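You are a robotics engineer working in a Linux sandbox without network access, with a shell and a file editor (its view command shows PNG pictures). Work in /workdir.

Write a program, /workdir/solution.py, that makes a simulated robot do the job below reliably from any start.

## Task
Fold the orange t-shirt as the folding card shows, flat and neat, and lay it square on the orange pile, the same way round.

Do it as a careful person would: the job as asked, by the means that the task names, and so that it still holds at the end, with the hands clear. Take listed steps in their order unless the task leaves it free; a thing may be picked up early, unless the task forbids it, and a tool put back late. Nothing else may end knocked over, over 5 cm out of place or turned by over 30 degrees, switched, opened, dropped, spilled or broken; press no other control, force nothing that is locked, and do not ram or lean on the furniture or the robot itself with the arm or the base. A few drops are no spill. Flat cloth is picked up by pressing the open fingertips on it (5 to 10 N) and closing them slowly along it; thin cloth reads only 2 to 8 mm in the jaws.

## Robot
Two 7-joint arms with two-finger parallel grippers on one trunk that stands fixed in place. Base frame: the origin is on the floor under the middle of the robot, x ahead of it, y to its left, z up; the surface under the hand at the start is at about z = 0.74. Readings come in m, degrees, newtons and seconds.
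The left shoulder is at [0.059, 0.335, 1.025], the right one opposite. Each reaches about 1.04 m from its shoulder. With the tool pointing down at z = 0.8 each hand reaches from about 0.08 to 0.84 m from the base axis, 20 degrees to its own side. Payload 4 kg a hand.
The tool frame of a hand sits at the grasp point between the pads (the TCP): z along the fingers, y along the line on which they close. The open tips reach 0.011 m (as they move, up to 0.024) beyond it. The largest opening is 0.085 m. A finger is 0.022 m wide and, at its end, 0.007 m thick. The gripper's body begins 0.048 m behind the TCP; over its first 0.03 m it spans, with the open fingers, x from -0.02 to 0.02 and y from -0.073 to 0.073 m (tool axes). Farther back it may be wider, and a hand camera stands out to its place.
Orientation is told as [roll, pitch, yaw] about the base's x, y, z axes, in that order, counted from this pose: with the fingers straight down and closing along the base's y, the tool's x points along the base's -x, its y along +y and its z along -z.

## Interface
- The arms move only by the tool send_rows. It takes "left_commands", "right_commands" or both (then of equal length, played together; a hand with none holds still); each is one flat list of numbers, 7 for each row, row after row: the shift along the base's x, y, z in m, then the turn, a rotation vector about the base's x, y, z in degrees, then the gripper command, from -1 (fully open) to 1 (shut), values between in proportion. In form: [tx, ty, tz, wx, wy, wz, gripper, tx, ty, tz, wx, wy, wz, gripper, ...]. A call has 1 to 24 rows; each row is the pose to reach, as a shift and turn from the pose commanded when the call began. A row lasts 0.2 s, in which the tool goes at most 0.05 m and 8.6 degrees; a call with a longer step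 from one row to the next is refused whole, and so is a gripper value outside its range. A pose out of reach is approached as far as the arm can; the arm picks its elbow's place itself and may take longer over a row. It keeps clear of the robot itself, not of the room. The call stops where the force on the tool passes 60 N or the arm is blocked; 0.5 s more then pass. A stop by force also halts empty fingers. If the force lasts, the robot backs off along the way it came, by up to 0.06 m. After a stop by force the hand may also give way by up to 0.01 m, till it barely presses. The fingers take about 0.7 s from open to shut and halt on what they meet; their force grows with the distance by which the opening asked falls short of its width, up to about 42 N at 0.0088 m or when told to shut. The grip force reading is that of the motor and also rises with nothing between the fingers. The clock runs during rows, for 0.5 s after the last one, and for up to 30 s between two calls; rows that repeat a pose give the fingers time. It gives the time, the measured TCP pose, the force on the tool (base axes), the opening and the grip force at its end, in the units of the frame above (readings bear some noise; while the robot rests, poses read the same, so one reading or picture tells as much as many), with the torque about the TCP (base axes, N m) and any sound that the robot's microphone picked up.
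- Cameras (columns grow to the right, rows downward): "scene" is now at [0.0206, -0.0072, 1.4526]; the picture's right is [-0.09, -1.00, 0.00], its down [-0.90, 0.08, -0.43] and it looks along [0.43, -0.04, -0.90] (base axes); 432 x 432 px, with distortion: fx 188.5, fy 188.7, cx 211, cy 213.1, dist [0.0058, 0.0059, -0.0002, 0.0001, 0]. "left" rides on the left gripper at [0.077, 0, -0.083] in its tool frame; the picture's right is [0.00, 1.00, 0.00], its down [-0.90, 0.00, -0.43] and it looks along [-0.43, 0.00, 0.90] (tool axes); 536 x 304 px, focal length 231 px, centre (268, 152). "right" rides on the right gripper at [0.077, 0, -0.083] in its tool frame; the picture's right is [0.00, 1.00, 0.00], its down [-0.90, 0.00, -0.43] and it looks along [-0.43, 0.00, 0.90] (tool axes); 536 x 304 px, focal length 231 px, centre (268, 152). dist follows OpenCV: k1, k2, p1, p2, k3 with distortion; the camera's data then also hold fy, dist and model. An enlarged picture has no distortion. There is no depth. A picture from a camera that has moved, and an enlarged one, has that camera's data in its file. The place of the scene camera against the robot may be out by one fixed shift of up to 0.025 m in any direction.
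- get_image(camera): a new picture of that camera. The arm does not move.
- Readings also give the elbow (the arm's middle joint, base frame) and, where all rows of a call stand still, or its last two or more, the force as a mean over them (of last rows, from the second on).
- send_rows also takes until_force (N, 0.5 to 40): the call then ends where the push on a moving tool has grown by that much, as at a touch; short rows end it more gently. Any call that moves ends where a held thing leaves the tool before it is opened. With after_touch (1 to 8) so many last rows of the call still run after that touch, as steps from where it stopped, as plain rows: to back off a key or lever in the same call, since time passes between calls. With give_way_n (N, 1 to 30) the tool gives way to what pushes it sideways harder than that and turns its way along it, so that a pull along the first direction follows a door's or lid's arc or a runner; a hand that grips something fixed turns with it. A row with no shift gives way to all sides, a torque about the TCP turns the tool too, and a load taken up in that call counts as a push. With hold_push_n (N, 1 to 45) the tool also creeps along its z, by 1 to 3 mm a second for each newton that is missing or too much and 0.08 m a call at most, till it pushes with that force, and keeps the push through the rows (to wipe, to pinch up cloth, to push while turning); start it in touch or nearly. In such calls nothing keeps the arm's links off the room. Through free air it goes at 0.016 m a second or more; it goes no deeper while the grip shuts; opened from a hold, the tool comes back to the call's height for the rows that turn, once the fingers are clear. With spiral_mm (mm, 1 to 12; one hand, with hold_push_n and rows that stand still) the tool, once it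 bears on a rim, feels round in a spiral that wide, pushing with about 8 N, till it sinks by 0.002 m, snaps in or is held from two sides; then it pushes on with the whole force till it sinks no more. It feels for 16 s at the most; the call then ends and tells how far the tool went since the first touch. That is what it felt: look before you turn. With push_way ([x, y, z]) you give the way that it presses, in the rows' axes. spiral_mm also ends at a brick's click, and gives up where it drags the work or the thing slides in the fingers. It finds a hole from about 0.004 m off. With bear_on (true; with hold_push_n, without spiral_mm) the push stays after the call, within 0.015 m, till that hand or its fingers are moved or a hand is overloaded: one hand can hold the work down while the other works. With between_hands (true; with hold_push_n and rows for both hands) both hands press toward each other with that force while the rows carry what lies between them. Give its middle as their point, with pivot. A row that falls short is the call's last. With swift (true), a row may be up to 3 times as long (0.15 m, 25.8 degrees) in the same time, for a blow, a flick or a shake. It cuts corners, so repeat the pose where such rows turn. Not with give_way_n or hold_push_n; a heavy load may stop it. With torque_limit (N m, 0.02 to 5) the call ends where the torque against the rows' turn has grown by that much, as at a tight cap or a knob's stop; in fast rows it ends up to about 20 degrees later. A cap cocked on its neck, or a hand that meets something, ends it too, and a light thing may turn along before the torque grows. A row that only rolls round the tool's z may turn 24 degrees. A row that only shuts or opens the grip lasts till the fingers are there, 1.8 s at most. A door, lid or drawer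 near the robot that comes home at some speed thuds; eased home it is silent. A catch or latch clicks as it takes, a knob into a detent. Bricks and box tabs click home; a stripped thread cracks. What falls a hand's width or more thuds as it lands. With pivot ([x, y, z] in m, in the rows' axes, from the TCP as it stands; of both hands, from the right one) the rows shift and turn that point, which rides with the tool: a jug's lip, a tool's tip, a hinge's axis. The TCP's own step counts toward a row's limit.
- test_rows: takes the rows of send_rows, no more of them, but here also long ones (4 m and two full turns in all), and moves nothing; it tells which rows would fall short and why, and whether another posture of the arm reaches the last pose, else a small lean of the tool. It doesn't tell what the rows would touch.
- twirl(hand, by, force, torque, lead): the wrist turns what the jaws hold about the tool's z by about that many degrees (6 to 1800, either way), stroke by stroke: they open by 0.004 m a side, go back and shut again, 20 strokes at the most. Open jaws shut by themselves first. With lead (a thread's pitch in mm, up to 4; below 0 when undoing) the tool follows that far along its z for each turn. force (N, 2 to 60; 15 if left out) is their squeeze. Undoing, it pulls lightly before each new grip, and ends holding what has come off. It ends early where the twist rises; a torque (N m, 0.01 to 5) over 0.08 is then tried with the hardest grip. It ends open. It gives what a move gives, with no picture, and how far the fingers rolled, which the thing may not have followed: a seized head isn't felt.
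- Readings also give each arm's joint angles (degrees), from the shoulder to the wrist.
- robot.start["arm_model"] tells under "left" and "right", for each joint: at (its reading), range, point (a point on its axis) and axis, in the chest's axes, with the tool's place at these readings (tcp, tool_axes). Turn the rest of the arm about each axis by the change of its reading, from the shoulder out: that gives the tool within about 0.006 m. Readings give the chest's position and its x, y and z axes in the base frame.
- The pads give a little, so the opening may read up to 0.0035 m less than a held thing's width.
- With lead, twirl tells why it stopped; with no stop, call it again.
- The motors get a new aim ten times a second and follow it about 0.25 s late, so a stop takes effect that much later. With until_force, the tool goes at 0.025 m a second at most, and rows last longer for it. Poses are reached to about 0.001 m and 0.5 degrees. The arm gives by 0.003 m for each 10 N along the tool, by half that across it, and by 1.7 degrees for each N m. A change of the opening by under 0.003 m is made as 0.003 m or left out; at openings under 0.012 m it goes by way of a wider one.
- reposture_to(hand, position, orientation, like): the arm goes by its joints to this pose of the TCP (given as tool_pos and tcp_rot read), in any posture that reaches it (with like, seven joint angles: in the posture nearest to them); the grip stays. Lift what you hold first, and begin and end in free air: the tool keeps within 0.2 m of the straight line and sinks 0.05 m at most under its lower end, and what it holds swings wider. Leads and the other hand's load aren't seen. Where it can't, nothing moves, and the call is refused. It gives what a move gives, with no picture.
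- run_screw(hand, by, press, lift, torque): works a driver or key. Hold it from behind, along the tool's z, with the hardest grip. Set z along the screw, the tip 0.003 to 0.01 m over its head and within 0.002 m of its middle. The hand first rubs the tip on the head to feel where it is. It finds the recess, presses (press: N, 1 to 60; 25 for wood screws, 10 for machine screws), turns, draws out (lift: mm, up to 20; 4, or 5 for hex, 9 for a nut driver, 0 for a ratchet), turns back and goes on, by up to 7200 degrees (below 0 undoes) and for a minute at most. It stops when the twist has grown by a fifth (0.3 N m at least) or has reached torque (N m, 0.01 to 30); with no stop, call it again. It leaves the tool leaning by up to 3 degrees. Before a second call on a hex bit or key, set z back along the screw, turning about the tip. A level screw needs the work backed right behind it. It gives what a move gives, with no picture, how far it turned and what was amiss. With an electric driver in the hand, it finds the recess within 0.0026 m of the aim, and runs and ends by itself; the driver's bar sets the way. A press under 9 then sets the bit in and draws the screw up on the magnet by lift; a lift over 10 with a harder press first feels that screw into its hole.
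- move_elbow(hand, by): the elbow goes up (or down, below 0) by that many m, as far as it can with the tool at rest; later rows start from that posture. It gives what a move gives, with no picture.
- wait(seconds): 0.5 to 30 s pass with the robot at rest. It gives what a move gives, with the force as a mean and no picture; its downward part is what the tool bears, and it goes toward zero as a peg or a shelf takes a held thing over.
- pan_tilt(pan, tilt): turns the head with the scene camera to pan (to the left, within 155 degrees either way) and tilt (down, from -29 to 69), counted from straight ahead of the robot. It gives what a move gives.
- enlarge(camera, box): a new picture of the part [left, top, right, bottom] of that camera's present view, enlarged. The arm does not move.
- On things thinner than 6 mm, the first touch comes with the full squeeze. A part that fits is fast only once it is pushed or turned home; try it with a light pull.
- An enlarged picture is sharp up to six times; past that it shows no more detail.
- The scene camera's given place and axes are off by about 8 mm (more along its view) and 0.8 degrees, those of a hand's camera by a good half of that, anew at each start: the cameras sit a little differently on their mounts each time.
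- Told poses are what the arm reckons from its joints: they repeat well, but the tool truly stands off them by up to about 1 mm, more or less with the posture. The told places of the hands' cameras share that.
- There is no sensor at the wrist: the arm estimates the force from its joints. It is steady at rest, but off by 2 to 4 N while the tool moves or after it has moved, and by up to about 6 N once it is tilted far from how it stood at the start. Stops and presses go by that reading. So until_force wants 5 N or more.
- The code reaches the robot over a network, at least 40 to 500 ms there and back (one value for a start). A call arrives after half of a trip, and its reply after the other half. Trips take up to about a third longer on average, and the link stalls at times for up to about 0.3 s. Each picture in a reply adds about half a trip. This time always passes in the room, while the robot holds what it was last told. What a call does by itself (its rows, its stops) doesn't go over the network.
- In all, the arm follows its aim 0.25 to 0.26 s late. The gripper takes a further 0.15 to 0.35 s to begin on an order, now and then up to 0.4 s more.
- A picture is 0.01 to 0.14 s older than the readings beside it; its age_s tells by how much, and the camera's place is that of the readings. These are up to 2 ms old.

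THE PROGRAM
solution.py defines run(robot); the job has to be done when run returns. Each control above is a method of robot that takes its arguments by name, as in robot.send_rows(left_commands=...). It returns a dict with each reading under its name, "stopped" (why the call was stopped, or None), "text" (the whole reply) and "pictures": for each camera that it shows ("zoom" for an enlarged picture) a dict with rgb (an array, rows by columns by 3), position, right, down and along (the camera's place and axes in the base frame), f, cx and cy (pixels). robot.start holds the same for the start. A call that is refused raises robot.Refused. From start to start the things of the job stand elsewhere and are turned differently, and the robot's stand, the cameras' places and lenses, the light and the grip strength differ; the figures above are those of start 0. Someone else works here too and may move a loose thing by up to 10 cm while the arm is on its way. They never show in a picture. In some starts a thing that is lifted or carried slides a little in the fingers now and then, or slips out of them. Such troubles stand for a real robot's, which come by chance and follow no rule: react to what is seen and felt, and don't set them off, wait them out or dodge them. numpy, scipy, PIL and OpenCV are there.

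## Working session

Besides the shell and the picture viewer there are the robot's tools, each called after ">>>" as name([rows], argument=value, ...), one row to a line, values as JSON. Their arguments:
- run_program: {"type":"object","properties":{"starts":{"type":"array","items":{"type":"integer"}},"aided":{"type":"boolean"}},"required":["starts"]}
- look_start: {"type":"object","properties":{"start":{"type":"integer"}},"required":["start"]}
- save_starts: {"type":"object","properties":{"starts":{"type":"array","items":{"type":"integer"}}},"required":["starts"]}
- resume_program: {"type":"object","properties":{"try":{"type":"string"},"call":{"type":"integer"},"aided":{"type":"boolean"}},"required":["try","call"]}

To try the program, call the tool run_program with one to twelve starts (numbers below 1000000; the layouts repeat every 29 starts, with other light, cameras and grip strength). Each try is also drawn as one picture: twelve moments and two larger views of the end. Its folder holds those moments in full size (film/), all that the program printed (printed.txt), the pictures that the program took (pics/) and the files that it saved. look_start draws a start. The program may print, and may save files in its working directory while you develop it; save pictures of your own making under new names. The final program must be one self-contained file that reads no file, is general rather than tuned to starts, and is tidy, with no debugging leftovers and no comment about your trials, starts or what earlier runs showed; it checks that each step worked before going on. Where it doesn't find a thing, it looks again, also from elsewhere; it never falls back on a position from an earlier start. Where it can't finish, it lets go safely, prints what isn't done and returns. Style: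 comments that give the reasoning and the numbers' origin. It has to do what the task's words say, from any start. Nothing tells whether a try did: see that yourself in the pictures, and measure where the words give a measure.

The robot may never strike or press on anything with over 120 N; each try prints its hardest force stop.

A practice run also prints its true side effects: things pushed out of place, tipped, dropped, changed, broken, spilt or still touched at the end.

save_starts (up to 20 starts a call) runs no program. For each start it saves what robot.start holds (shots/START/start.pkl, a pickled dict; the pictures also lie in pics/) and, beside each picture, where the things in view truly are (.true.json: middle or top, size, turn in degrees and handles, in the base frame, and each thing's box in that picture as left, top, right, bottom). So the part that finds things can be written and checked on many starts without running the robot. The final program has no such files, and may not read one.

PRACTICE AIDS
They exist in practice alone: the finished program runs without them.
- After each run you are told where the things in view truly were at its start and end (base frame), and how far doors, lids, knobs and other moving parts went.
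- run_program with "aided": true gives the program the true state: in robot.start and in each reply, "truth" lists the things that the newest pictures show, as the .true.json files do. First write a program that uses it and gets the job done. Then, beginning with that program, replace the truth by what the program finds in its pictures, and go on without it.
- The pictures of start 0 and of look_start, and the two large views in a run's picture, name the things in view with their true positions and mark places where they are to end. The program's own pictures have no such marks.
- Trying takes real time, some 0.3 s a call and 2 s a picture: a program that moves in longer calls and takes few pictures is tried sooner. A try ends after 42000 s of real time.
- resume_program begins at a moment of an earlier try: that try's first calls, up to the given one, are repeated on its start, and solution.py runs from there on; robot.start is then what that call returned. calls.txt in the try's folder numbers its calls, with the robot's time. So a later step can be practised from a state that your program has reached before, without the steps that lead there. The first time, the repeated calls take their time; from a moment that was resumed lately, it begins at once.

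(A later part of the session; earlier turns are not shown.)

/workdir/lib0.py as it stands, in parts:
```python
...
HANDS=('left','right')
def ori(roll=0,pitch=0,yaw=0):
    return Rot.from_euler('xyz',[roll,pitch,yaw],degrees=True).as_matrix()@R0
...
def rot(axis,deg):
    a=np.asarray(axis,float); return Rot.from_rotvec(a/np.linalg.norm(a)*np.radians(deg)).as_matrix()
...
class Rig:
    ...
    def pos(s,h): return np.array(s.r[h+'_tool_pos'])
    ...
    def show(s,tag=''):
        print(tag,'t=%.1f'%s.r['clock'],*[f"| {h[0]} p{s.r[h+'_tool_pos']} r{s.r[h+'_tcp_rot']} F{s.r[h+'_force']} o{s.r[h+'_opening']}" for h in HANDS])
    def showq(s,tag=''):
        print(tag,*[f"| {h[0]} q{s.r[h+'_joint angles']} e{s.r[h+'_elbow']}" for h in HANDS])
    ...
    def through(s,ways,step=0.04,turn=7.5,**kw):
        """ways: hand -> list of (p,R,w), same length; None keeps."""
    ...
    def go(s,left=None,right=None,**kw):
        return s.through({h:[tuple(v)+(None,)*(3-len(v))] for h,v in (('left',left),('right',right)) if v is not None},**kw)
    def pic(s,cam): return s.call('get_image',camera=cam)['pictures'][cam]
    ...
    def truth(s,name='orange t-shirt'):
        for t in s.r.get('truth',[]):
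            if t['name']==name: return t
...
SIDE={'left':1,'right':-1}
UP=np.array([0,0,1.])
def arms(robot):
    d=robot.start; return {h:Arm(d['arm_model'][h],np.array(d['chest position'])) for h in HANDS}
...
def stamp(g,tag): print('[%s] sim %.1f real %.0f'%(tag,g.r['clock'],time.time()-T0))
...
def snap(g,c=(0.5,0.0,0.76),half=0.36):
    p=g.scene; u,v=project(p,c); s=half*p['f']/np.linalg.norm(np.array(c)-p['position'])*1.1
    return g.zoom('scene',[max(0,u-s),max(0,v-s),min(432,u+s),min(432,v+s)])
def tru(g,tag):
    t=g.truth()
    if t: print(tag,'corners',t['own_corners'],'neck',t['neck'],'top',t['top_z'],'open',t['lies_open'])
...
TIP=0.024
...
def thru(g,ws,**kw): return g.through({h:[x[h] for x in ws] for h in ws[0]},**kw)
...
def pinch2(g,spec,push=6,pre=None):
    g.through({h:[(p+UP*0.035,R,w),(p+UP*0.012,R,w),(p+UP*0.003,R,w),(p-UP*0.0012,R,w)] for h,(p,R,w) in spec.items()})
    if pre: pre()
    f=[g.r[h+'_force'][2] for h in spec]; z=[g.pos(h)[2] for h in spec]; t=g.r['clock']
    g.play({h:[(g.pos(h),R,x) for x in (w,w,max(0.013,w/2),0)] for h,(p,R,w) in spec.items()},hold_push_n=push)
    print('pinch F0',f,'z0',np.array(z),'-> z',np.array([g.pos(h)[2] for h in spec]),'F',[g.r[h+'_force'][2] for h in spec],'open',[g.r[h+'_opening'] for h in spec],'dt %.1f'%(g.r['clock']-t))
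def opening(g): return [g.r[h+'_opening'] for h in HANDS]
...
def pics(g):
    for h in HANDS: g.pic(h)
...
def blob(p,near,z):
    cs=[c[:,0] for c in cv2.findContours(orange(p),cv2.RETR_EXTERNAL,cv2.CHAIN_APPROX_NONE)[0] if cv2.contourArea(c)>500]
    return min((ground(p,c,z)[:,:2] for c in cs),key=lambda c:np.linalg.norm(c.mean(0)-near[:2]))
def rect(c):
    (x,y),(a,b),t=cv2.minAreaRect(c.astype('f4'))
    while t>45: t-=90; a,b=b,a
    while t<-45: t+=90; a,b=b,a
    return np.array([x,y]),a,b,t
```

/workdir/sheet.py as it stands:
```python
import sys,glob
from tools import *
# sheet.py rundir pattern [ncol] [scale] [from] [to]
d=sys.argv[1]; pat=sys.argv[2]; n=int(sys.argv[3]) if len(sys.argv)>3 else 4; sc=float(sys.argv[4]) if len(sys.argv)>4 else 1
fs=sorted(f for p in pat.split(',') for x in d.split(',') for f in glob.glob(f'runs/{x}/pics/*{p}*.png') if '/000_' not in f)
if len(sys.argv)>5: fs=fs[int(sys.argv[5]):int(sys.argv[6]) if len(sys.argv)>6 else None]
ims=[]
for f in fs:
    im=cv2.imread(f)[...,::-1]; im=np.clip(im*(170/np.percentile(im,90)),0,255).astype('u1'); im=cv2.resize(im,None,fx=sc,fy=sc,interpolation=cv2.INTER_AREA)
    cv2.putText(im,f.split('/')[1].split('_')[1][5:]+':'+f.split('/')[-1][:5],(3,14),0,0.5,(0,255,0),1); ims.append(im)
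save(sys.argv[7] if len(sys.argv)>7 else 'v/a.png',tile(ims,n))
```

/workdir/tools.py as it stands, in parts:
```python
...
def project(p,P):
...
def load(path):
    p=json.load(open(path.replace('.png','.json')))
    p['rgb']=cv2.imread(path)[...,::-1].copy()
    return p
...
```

View /workdir/v/a.png

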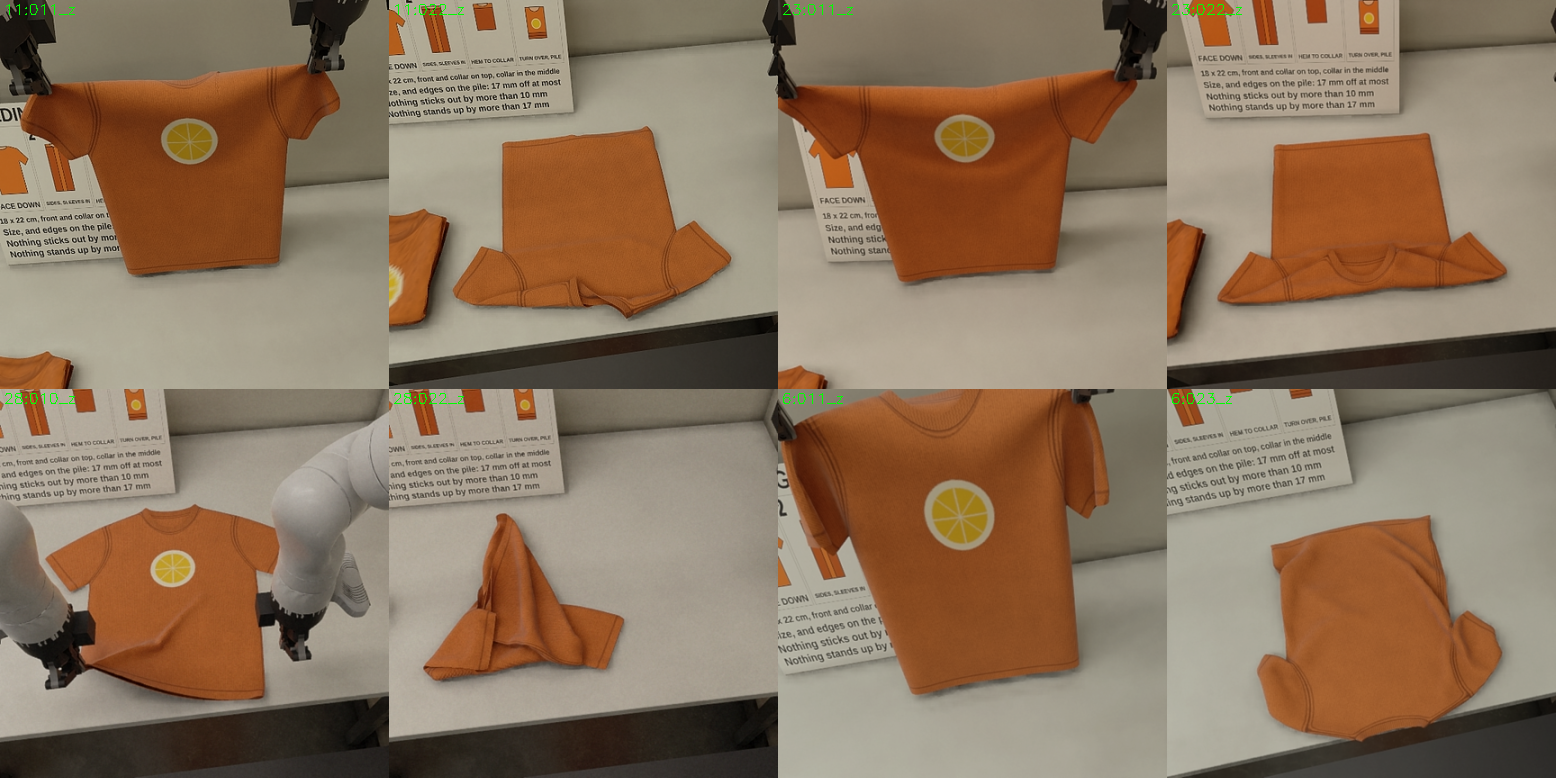

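```bash
cd /workdir && python3 - <<'E'
import json
for n in range(8,29):
    t=json.load(open(f'/workdir/shots/{n}/pics/000_scene.true.json'))['things']
    s=[x for x in t if x['name']=='orange t-shirt'][0]; ps=[x for x in t if x['name'].startswith('folded')]; c=[x for x in t if 'card' in x['name']]
    p=max(ps,key=lambda x:x['centre'][2]) if ps else None
    print(n,'hemx %.3f'%((s['corners'][0][0]+s['corners'][1][0])/2),'y',s['centre'][1],'| pile',p and (p['centre'],round((p['yaw']+90+180)%360-180)),'| card',c and c[0]['centre'][:2])
print(open('/workdir/runs/006_start18/pics/019_zoom.json').read()); print(open('/workdir/runs/006_start18/pics/000_scene.json').read())
E
cat > exp5.py <<'E'
def rolled(E,n,yaw,h,roll,tilt,w,d,th):
    """family C pinch; roll leans the wrist outward, tilt lowers the outer finger."""
    R=ori(0,0,yaw-90*SIDE[h]); u=rot(UP,yaw)@[1,0,0]
    R=rot(np.cross(n,UP),tilt)@rot(u,-SIDE[h]*roll)@R
    ext=np.interp(w,[0,0.02,0.03,0.04,0.05,0.085],[0.024,0.024,0.0235,0.0228,0.0215,0.011])
    tip=np.array(E,float)+n*(d-w/2); tip[2]=0.74+max(th-w/2*np.sin(np.radians(tilt)),(w/2+0.005)*np.sin(np.radians(tilt)))+0.011*np.sin(np.radians(roll))
    return tip-R[:,2]*ext,R,w
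def measure(g,cen):
    g.go(left=([cen[0],cen[1]+0.03,1.0],ori(0,0,-90),0.085))
    c,a,b,t=rect(blob(g.pic('left'),cen,0.75)); print('packet',c.round(3),round(a,3),round(b,3),round(t,1))
    u=rot(UP,t)@[1,0,0]
    return np.r_[c,0.74],a,b,t,u,np.cross(UP,u)
def run(robot):
    g=Rig(robot); A=arms(robot); g.scene=g.pic('scene')
    pile=max([t for t in g.r['truth'] if t['name'].startswith('folded')],key=lambda t:t['centre'][2])
    c,a,b,t,u,v=measure(g,np.array(g.truth()['centre'])); lat=0.066
    E=c-u*a/2
    sp={h:rolled(E+v*SIDE[h]*lat,u,t,h,0,10*(h=='left'),0.04,0.03,0.008) for h in HANDS}
    g.through({h:[(p+UP*0.08+v*SIDE[h]*0.02,R,w)] for h,(p,R,w) in sp.items()}); pics(g)
    pinch2(g,sp); pics(g)
    x0=(g.pos('left')+g.pos('right'))/2; x0[2]=0.74
    def W(s,z): return {h:(x0+u*s+v*SIDE[h]*lat+UP*(z+TIP),ori(0,0,t-90*SIDE[h]),0) for h in HANDS}
    thru(g,[W(0.015,0.05),W(0.04,0.13),W(0.03,0.22),W(-0.08,0.235)],step=0.035); print('up',opening(g)); snap(g,x0+[-0.08,0,0.15],0.17); pics(g)
    thru(g,[W(-0.10,0.20),W(-0.06,0.165),W(0.04,0.08),W(0.09,0.03),W(0.11,0.012)],step=0.03); pics(g)
    g.through({h:[(g.pos(h),None,0.04)] for h in HANDS})
    g.through({h:[(g.pos(h)+u*0.01+UP*0.04,None,None),(g.pos(h)+UP*0.2+v*SIDE[h]*0.2,None,None)] for h in HANDS}); snap(g,x0,0.17); tru(g,'turned'); stamp(g,'A')
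    c,a,b,t,u,v=measure(g,np.array(g.truth()['centre']))
    E=c+u*a/2; roll=28
    sp={h:rolled(E+v*SIDE[h]*(lat-0.005),-u,t,h,roll,8*(h=='left'),0.04,0.03,0.008) for h in HANDS}
    g.through({h:[(p+UP*0.08+v*SIDE[h]*0.02,R,w)] for h,(p,R,w) in sp.items()}); pics(g)
    pinch2(g,sp); pics(g)
    tips={h:g.pos(h)+g.R(h)[:,2]*TIP for h in HANDS}; x0=(tips['left']+tips['right'])/2; x0[2]=0.74
    def W(o,yaw,s,z,pitch):
        Y=rot(UP,yaw); out={}
        for h in HANDS:
            R=Y@rot([0,1,0],pitch)@rot([1,0,0],-SIDE[h]*roll)@ori(0,0,-90*SIDE[h])
            out[h]=(o+Y@[s,SIDE[h]*(lat-0.005),z]-R[:,2]*TIP,R,0)
        return out
    thru(g,[W(x0,t,-0.015,0.05,0),W(x0,t,-0.04,0.13,0),W(x0,t,-0.06,0.22,-10),W(x0,t,-0.06,0.29,-25)],step=0.035); print('up',opening(g)); snap(g,x0+[-0.06,0,0.2],0.17)
    P=np.r_[pile['centre'][:2],0.782]; py=(pile['yaw']+270)%360-180; print('pile',P,py)
    thru(g,[W(P,py,0.10,0.245,-45)],step=0.04); snap(g,P+[0.05,0,0.08],0.22); g.showq()
    thru(g,[W(P,py,0.10,0.205,-45),W(P,py,0.06,0.17,-45),W(P,py,-0.04,0.085,-30),W(P,py,-0.09,0.035,-20),W(P,py,-0.105,0.016,-15)],step=0.03); pics(g); snap(g,P,0.2); g.show()
    g.through({h:[(g.pos(h),None,0.035)] for h in HANDS})
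    g.through({h:[(g.pos(h)-g.R(h)[:,2]*0.05,None,None),(g.pos(h)+UP*0.2+np.array([0.05,0.15 if h=='left' else -0.35,0]),None,None)] for h in HANDS}); snap(g,P,0.17); tru(g,'end'); stamp(g,'B')
E
cat lib0.py exp5.py > solution.py; python3 -c "import solution"
```

```text
8 hemx 0.292 y -0.084 | pile ([0.495, 0.34, 0.771], 9) | card []
9 hemx 0.288 y -0.02 | pile ([0.459, 0.366, 0.771], 9) | card [0.836, 0.286]
10 hemx 0.246 y -0.113 | pile ([0.469, 0.413, 0.771], 9) | card [0.783, 0.125]
11 hemx 0.401 y -0.029 | pile ([0.368, 0.364, 0.771], -5) | card [0.802, 0.211]
12 hemx 0.241 y 0.021 | pile ([0.521, 0.421, 0.771], -10) | card [0.789, 0.285]
13 hemx 0.317 y 0.078 | pile ([0.553, 0.465, 0.771], 22) | card []
14 hemx 0.278 y -0.082 | pile ([0.483, 0.375, 0.771], -13) | card [0.849, 0.119]
15 hemx 0.293 y -0.03 | pile ([0.448, 0.452, 0.771], -25) | card [0.844, 0.21]
16 hemx 0.276 y 0.052 | pile ([0.529, 0.531, 0.771], 15) | card [0.845, 0.225]
17 hemx 0.266 y -0.038 | pile ([0.576, 0.392, 0.771], -6) | card [0.854, 0.214]
18 hemx 0.247 y -0.015 | pile ([0.461, 0.437, 0.771], 11) | card [0.78, 0.261]
19 hemx 0.279 y 0.037 | pile ([0.499, 0.422, 0.771], -26) | card [0.844, 0.219]
20 hemx 0.221 y 0.002 | pile ([0.354, 0.429, 0.771], -9) | card [0.796, 0.186]
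21 hemx 0.282 y 0.041 | pile ([0.494, 0.409, 0.771], -7) | card [0.852, 0.254]
22 hemx 0.313 y -0.091 | pile ([0.451, 0.25, 0.771], 2) | card []
23 hemx 0.233 y -0.031 | pile ([0.35, 0.382, 0.771], -4) | card [0.796, 0.1]
24 hemx 0.300 y -0.052 | pile ([0.48, 0.423, 0.771], -13) | card [0.848, 0.2]
25 hemx 0.279 y 0.02 | pile ([0.403, 0.428, 0.771], 2) | card [0.827, 0.306]
26 hemx 0.241 y -0.085 | pile ([0.508, 0.43, 0.771], 15) | card [0.791, 0.133]
27 hemx 0.282 y -0.027 | pile ([0.52, 0.449, 0.771], 1) | card [0.84, 0.212]
28 hemx 0.272 y 0.036 | pile ([0.446, 0.49, 0.771], -23) | card [0.833, 0.234]
{"position": [0.0279, 0.0045, 1.4584], "right": [0.0541, -0.9985, 0.0], "down": [-0.8665, -0.047, -0.497], "along": [0.4962, 0.0269, -0.8678], "f": 477.4, "cx": 200.2, "cy": 237.6, "age_s": 0.038}
{"position": [0.0279, 0.0045, 1.4584], "right": [0.0545, -0.9985, 0.0], "down": [-0.8665, -0.0473, -0.497], "along": [0.4962, 0.0271, -0.8678], "f": 166.6, "cx": 211.0, "cy": 213.1, "fy": 166.8, "dist": [0.0058, 0.0059, -0.0002, 0.0001, 0], "model": "radial", "age_s": 0.025}
```

>>> resume_program(try="006_start18", call=45, aided=true)

```text
start 18: the program ran to its end; ended at 153 s after 40 calls; force stops 0; side effects: none; picture: runs/008_start18/film.png
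truly, at the start (base frame, m): orange t-shirt middle [0.479, -0.015, 0.742], its own corners (two of the hem, then the upper outer ends) [[0.24, 0.141, 0.742], [0.255, -0.191, 0.742], [0.605, -0.261, 0.743], [0.582, 0.243, 0.743]], the middle of its top edge [0.682, -0.005, 0.742], 100% lying open; folded orange t-shirt middle [0.461, 0.437, 0.771], turned -79.0 degrees; folded orange t-shirt middle [0.472, 0.449, 0.75], turned -82.0 degrees; folding card middle [0.78, 0.261, 0.873], turned -90.0 degrees
truly, at the end (base frame, m): orange t-shirt middle [0.433, 0.447, 0.792], its own corners (two of the hem, then the upper outer ends) [[0.521, 0.533, 0.785], [0.555, 0.382, 0.783], [0.482, 0.486, 0.789], [0.484, 0.42, 0.807]], the middle of its top edge [0.518, 0.47, 0.783], 29% lying open; folded orange t-shirt middle [0.461, 0.437, 0.771], turned -79.0 degrees; folded orange t-shirt middle [0.472, 0.449, 0.75], turned -82.0 degrees; display bin middle [0.406, 0.959, 0.758], turned -90.0 degrees
packet [ 0.558 -0.028] 0.216 0.194 2.5
pinch F0 [2.9, 2.5] z0 [0.7669 0.7707] -> z [0.7727 0.7717] F [6.3, 5.1] open [0.0077, 0.0053] dt 6.9
up [0.0065, 0.0048]
turned corners [[0.382, 0.052, 0.744], [0.406, -0.139, 0.759], [0.428, 0.012, 0.752], [0.437, -0.065, 0.746]] neck [0.363, -0.029, 0.742] top 0.773 open 0.31
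[A] sim 124.4 real 651
packet [ 0.465 -0.035] 0.229 0.239 3.6
pinch F0 [2.7, 1.9] z0 [0.7697 0.773 ] -> z [0.7722 0.772 ] F [7.3, 5.3] open [0.0077, 0.0065] dt 2.3
up [0.0072, 0.006]
pile [0.461 0.437 0.782] 11.0
 | l q[-61.8, 20.3, -15.7, 106.9, -58.6, 53.5, -4.5] e[0.123, 0.46, 1.42] | r q[61.5, 49.6, 10.2, 52.0, 0.6, 27.7, -126.2] e[0.218, -0.0501, 1.2969]
 t=145.6 | l p[0.3397, 0.4879, 0.8195] r[17.2, -27.1, -87.2] F[2.8, 0.3, 3.3] o0.0072 | r p[0.3673, 0.3452, 0.8198] r[-17.3, -26.7, 108.9] F[0.1, 1.0, 1.0] o0.0053
end corners [[0.521, 0.533, 0.785], [0.555, 0.382, 0.783], [0.482, 0.486, 0.789], [0.484, 0.42, 0.807]] neck [0.518, 0.47, 0.783] top 0.813 open 0.29
[B] sim 152.2 real 1256
```

```bash
cd /workdir && python3 sheet.py 008_start18 zoom 3 1 0 12 v/a.png; python3 sheet.py 008_start18 left,right 4 0.75 1 17 v/b.png
```

```text
(no output)
```

View /workdir/v/a.png

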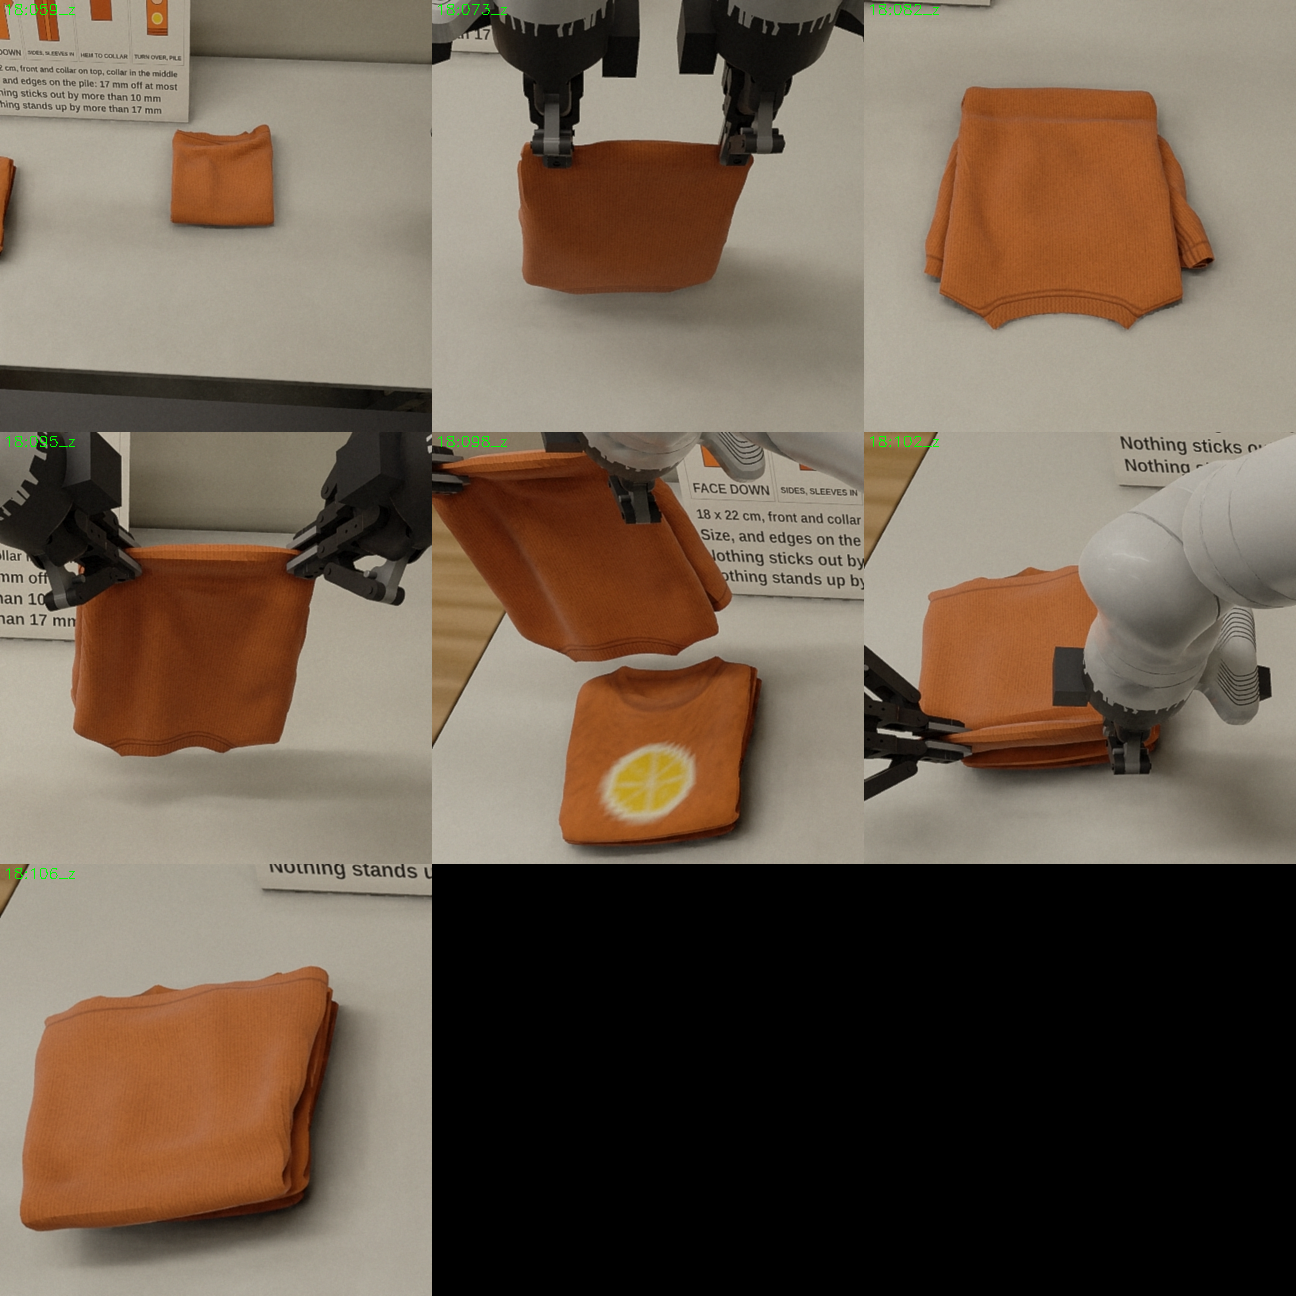

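View /workdir/v/b.png

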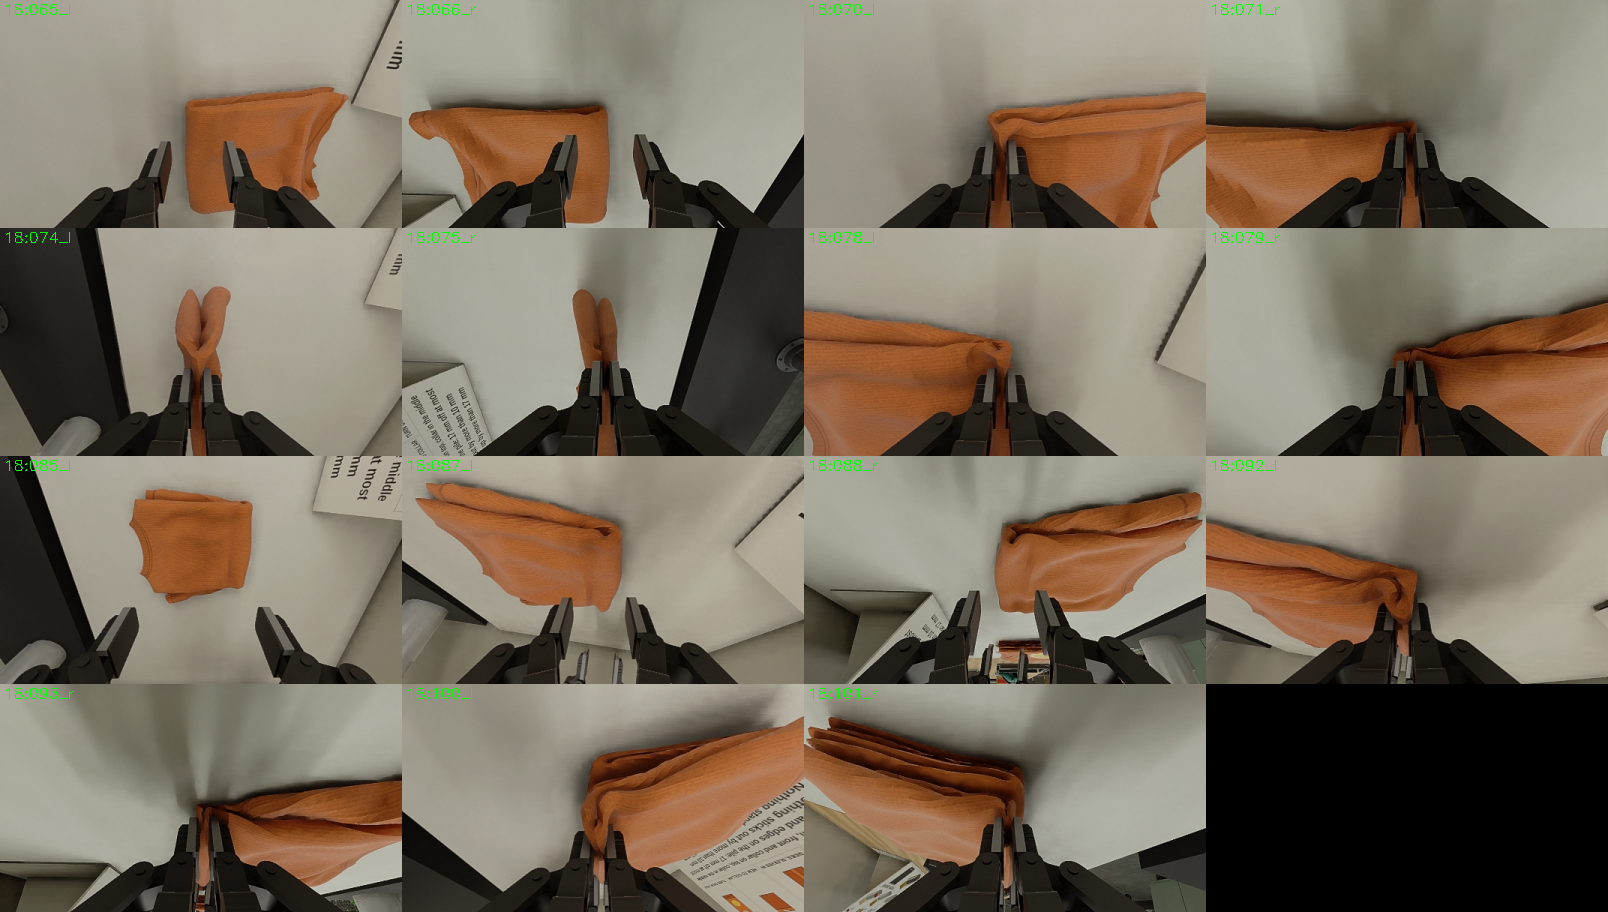

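```bash
cd /workdir && cat runs/006_start5/printed.txt | grep pinch; python3 - <<'E'
import pickle,json,numpy as np,cv2
from tools import *
rows=[]
for n in range(29):
    d=pickle.load(open(f'shots/{n}/start.pkl','rb'))
    t=json.load(open(f'shots/{n}/pics/000_scene.true.json'))['things']
    s=[x for x in t if x['name']=='orange t-shirt'][0]
    c=np.array(s['own_corners']); hem=(c[0]+c[1])/2
    out=[]
    for cam,p in d['pictures'].items():
        def col(P):
            u,v=project(p,np.array(P)); u=int(u);v=int(v)
            if 2<u<p['rgb'].shape[1]-3 and 2<v<p['rgb'].shape[0]-3: return np.median(p['rgb'][v-2:v+3,u-2:u+3].reshape(-1,3),0)
            return np.full(3,np.nan)
        sh=col(hem+[0.17,0.08 if cam=='left' else -0.08,0]); tb=col(hem+[0.12,-0.2,0]) if cam!='left' else col(hem+[0.17,0.19,0])
        wd=col([0.55,0.85,0.74])
        rows.append(np.r_[sh,tb,wd])
    if n<6: print(n,[k for k,p in d['pictures'].items() if 'dist' in p],d['left_tool_pos'],d['right_tool_pos'],d['left_tcp_rot'],d['head pan, tilt'],d['pictures']['scene']['dist'],d['pictures']['left']['f'])
r=np.array(rows)
def st(c):
    sat=(c[:,0]-c[:,2])/c[:,0]; g=c[:,1]/c[:,0]; h=(c[:,1]-c[:,2])/(c[:,0]-c[:,2]+1e-6)
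    return [np.nanpercentile(x,[0,5,50,95,100]).round(2).tolist() for x in (c[:,0],sat,g,h)]
for k,name in enumerate(['shirt','table','wood']): print(name,*st(r[:,3*k:3*k+3]),sep='\n  ')
P=np.array([pickle.load(open(f'shots/{n}/start.pkl','rb'))['left_tool_pos']+pickle.load(open(f'shots/{n}/start.pkl','rb'))['right_tool_pos'] for n in range(29)]); print(P.min(0),P.max(0))
print(list(d.keys()))
E
```

```text
pinch F0 [2.9, 2.3] z0 [0.7654 0.765 ] -> z [0.7662 0.7654] F [6.3, 6.3] open [0.0032, 0.002] dt 6.7
pinch F0 [3.6, 1.7] z0 [0.7651 0.7652] -> z [0.766  0.7655] F [5.7, 5.9] open [0.002, 0.0] dt 2.6
pinch F0 [5.0, 4.6] z0 [0.7659 0.7656] -> z [0.7678 0.7657] F [8.3, 6.6] open [0.0032, 0.002] dt 2.6
0 ['scene'] [0.5085, 0.1922, 1.0093] [0.4771, -0.2607, 0.9953] [-0.1, 0.1, 0.2] [-5.4, 64.3] [ 0.0058  0.0059 -0.0002  0.0001  0.    ] 231.1
1 ['scene'] [0.5307, 0.1168, 0.9956] [0.5338, -0.4648, 1.0339] [-0.1, -0.1, 0.1] [-18.7, 61.3] [ 0.0058  0.0059 -0.0002  0.0001  0.    ] 231.1
2 ['scene'] [0.5338, 0.1017, 1.0066] [0.5513, -0.3577, 1.0075] [-0.1, 0.0, 0.2] [-13.7, 60.9] [ 0.0058  0.0059 -0.0002  0.0001  0.    ] 231.1
3 ['scene'] [0.4296, 0.1653, 1.0644] [0.4791, -0.2564, 1.0406] [-0.1, -0.1, 0.1] [0.2, 60.0] [ 0.0058  0.0059 -0.0002  0.0001  0.    ] 231.1
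4 ['scene'] [0.4926, 0.2294, 1.0026] [0.5262, -0.1347, 0.9994] [0.0, 0.0, 0.0] [9.4, 60.9] [ 0.0058  0.0059 -0.0002  0.0001  0.    ] 231.1
5 ['scene'] [0.4812, 0.2524, 1.027] [0.5176, -0.1651, 1.0276] [0.0, 0.0, 0.1] [5.2, 53.2] [ 0.0058  0.0059 -0.0002  0.0001  0.    ] 231.1
shirt
  [138.0, 143.8, 162.5, 191.1, 209.0]
  [0.69, 0.72, 0.77, 0.82, 0.84]
  [0.48, 0.5, 0.54, 0.58, 0.59]
  [0.35, 0.38, 0.41, 0.43, 0.44]
table
  [144.0, 153.5, 176.0, 205.0, 222.0]
  [0.01, 0.07, 0.14, 0.22, 0.24]
  [0.89, 0.91, 0.96, 1.0, 1.01]
  [0.52, 0.55, 0.7, 0.95, 2.5]
wood
  [23.0, 31.1, 62.0, 156.2, 194.0]
  [0.06, 0.06, 0.36, 0.56, 0.6]
  [0.65, 0.69, 0.88, 1.02, 1.03]
  [0.41, 0.42, 0.59, 1.34, 1.4]
[ 0.4296  0.0706  0.9768  0.4386 -0.4648  0.9729] [ 0.5681  0.3429  1.0788  0.5548 -0.1347  1.0755]
['stopped', 'text', 'clock', 'left_tool_pos', 'left_tcp_rot', 'left_force', 'left_moment', 'left_opening', 'left_grip_force', 'left_joint angles', 'left_elbow', 'right_tool_pos', 'right_tcp_rot', 'right_force', 'right_moment', 'right_opening', 'right_grip_force', 'right_joint angles', 'right_elbow', 'chest position', 'chest axes', 'head pan, tilt', 'pictures', 'arm_model']
```

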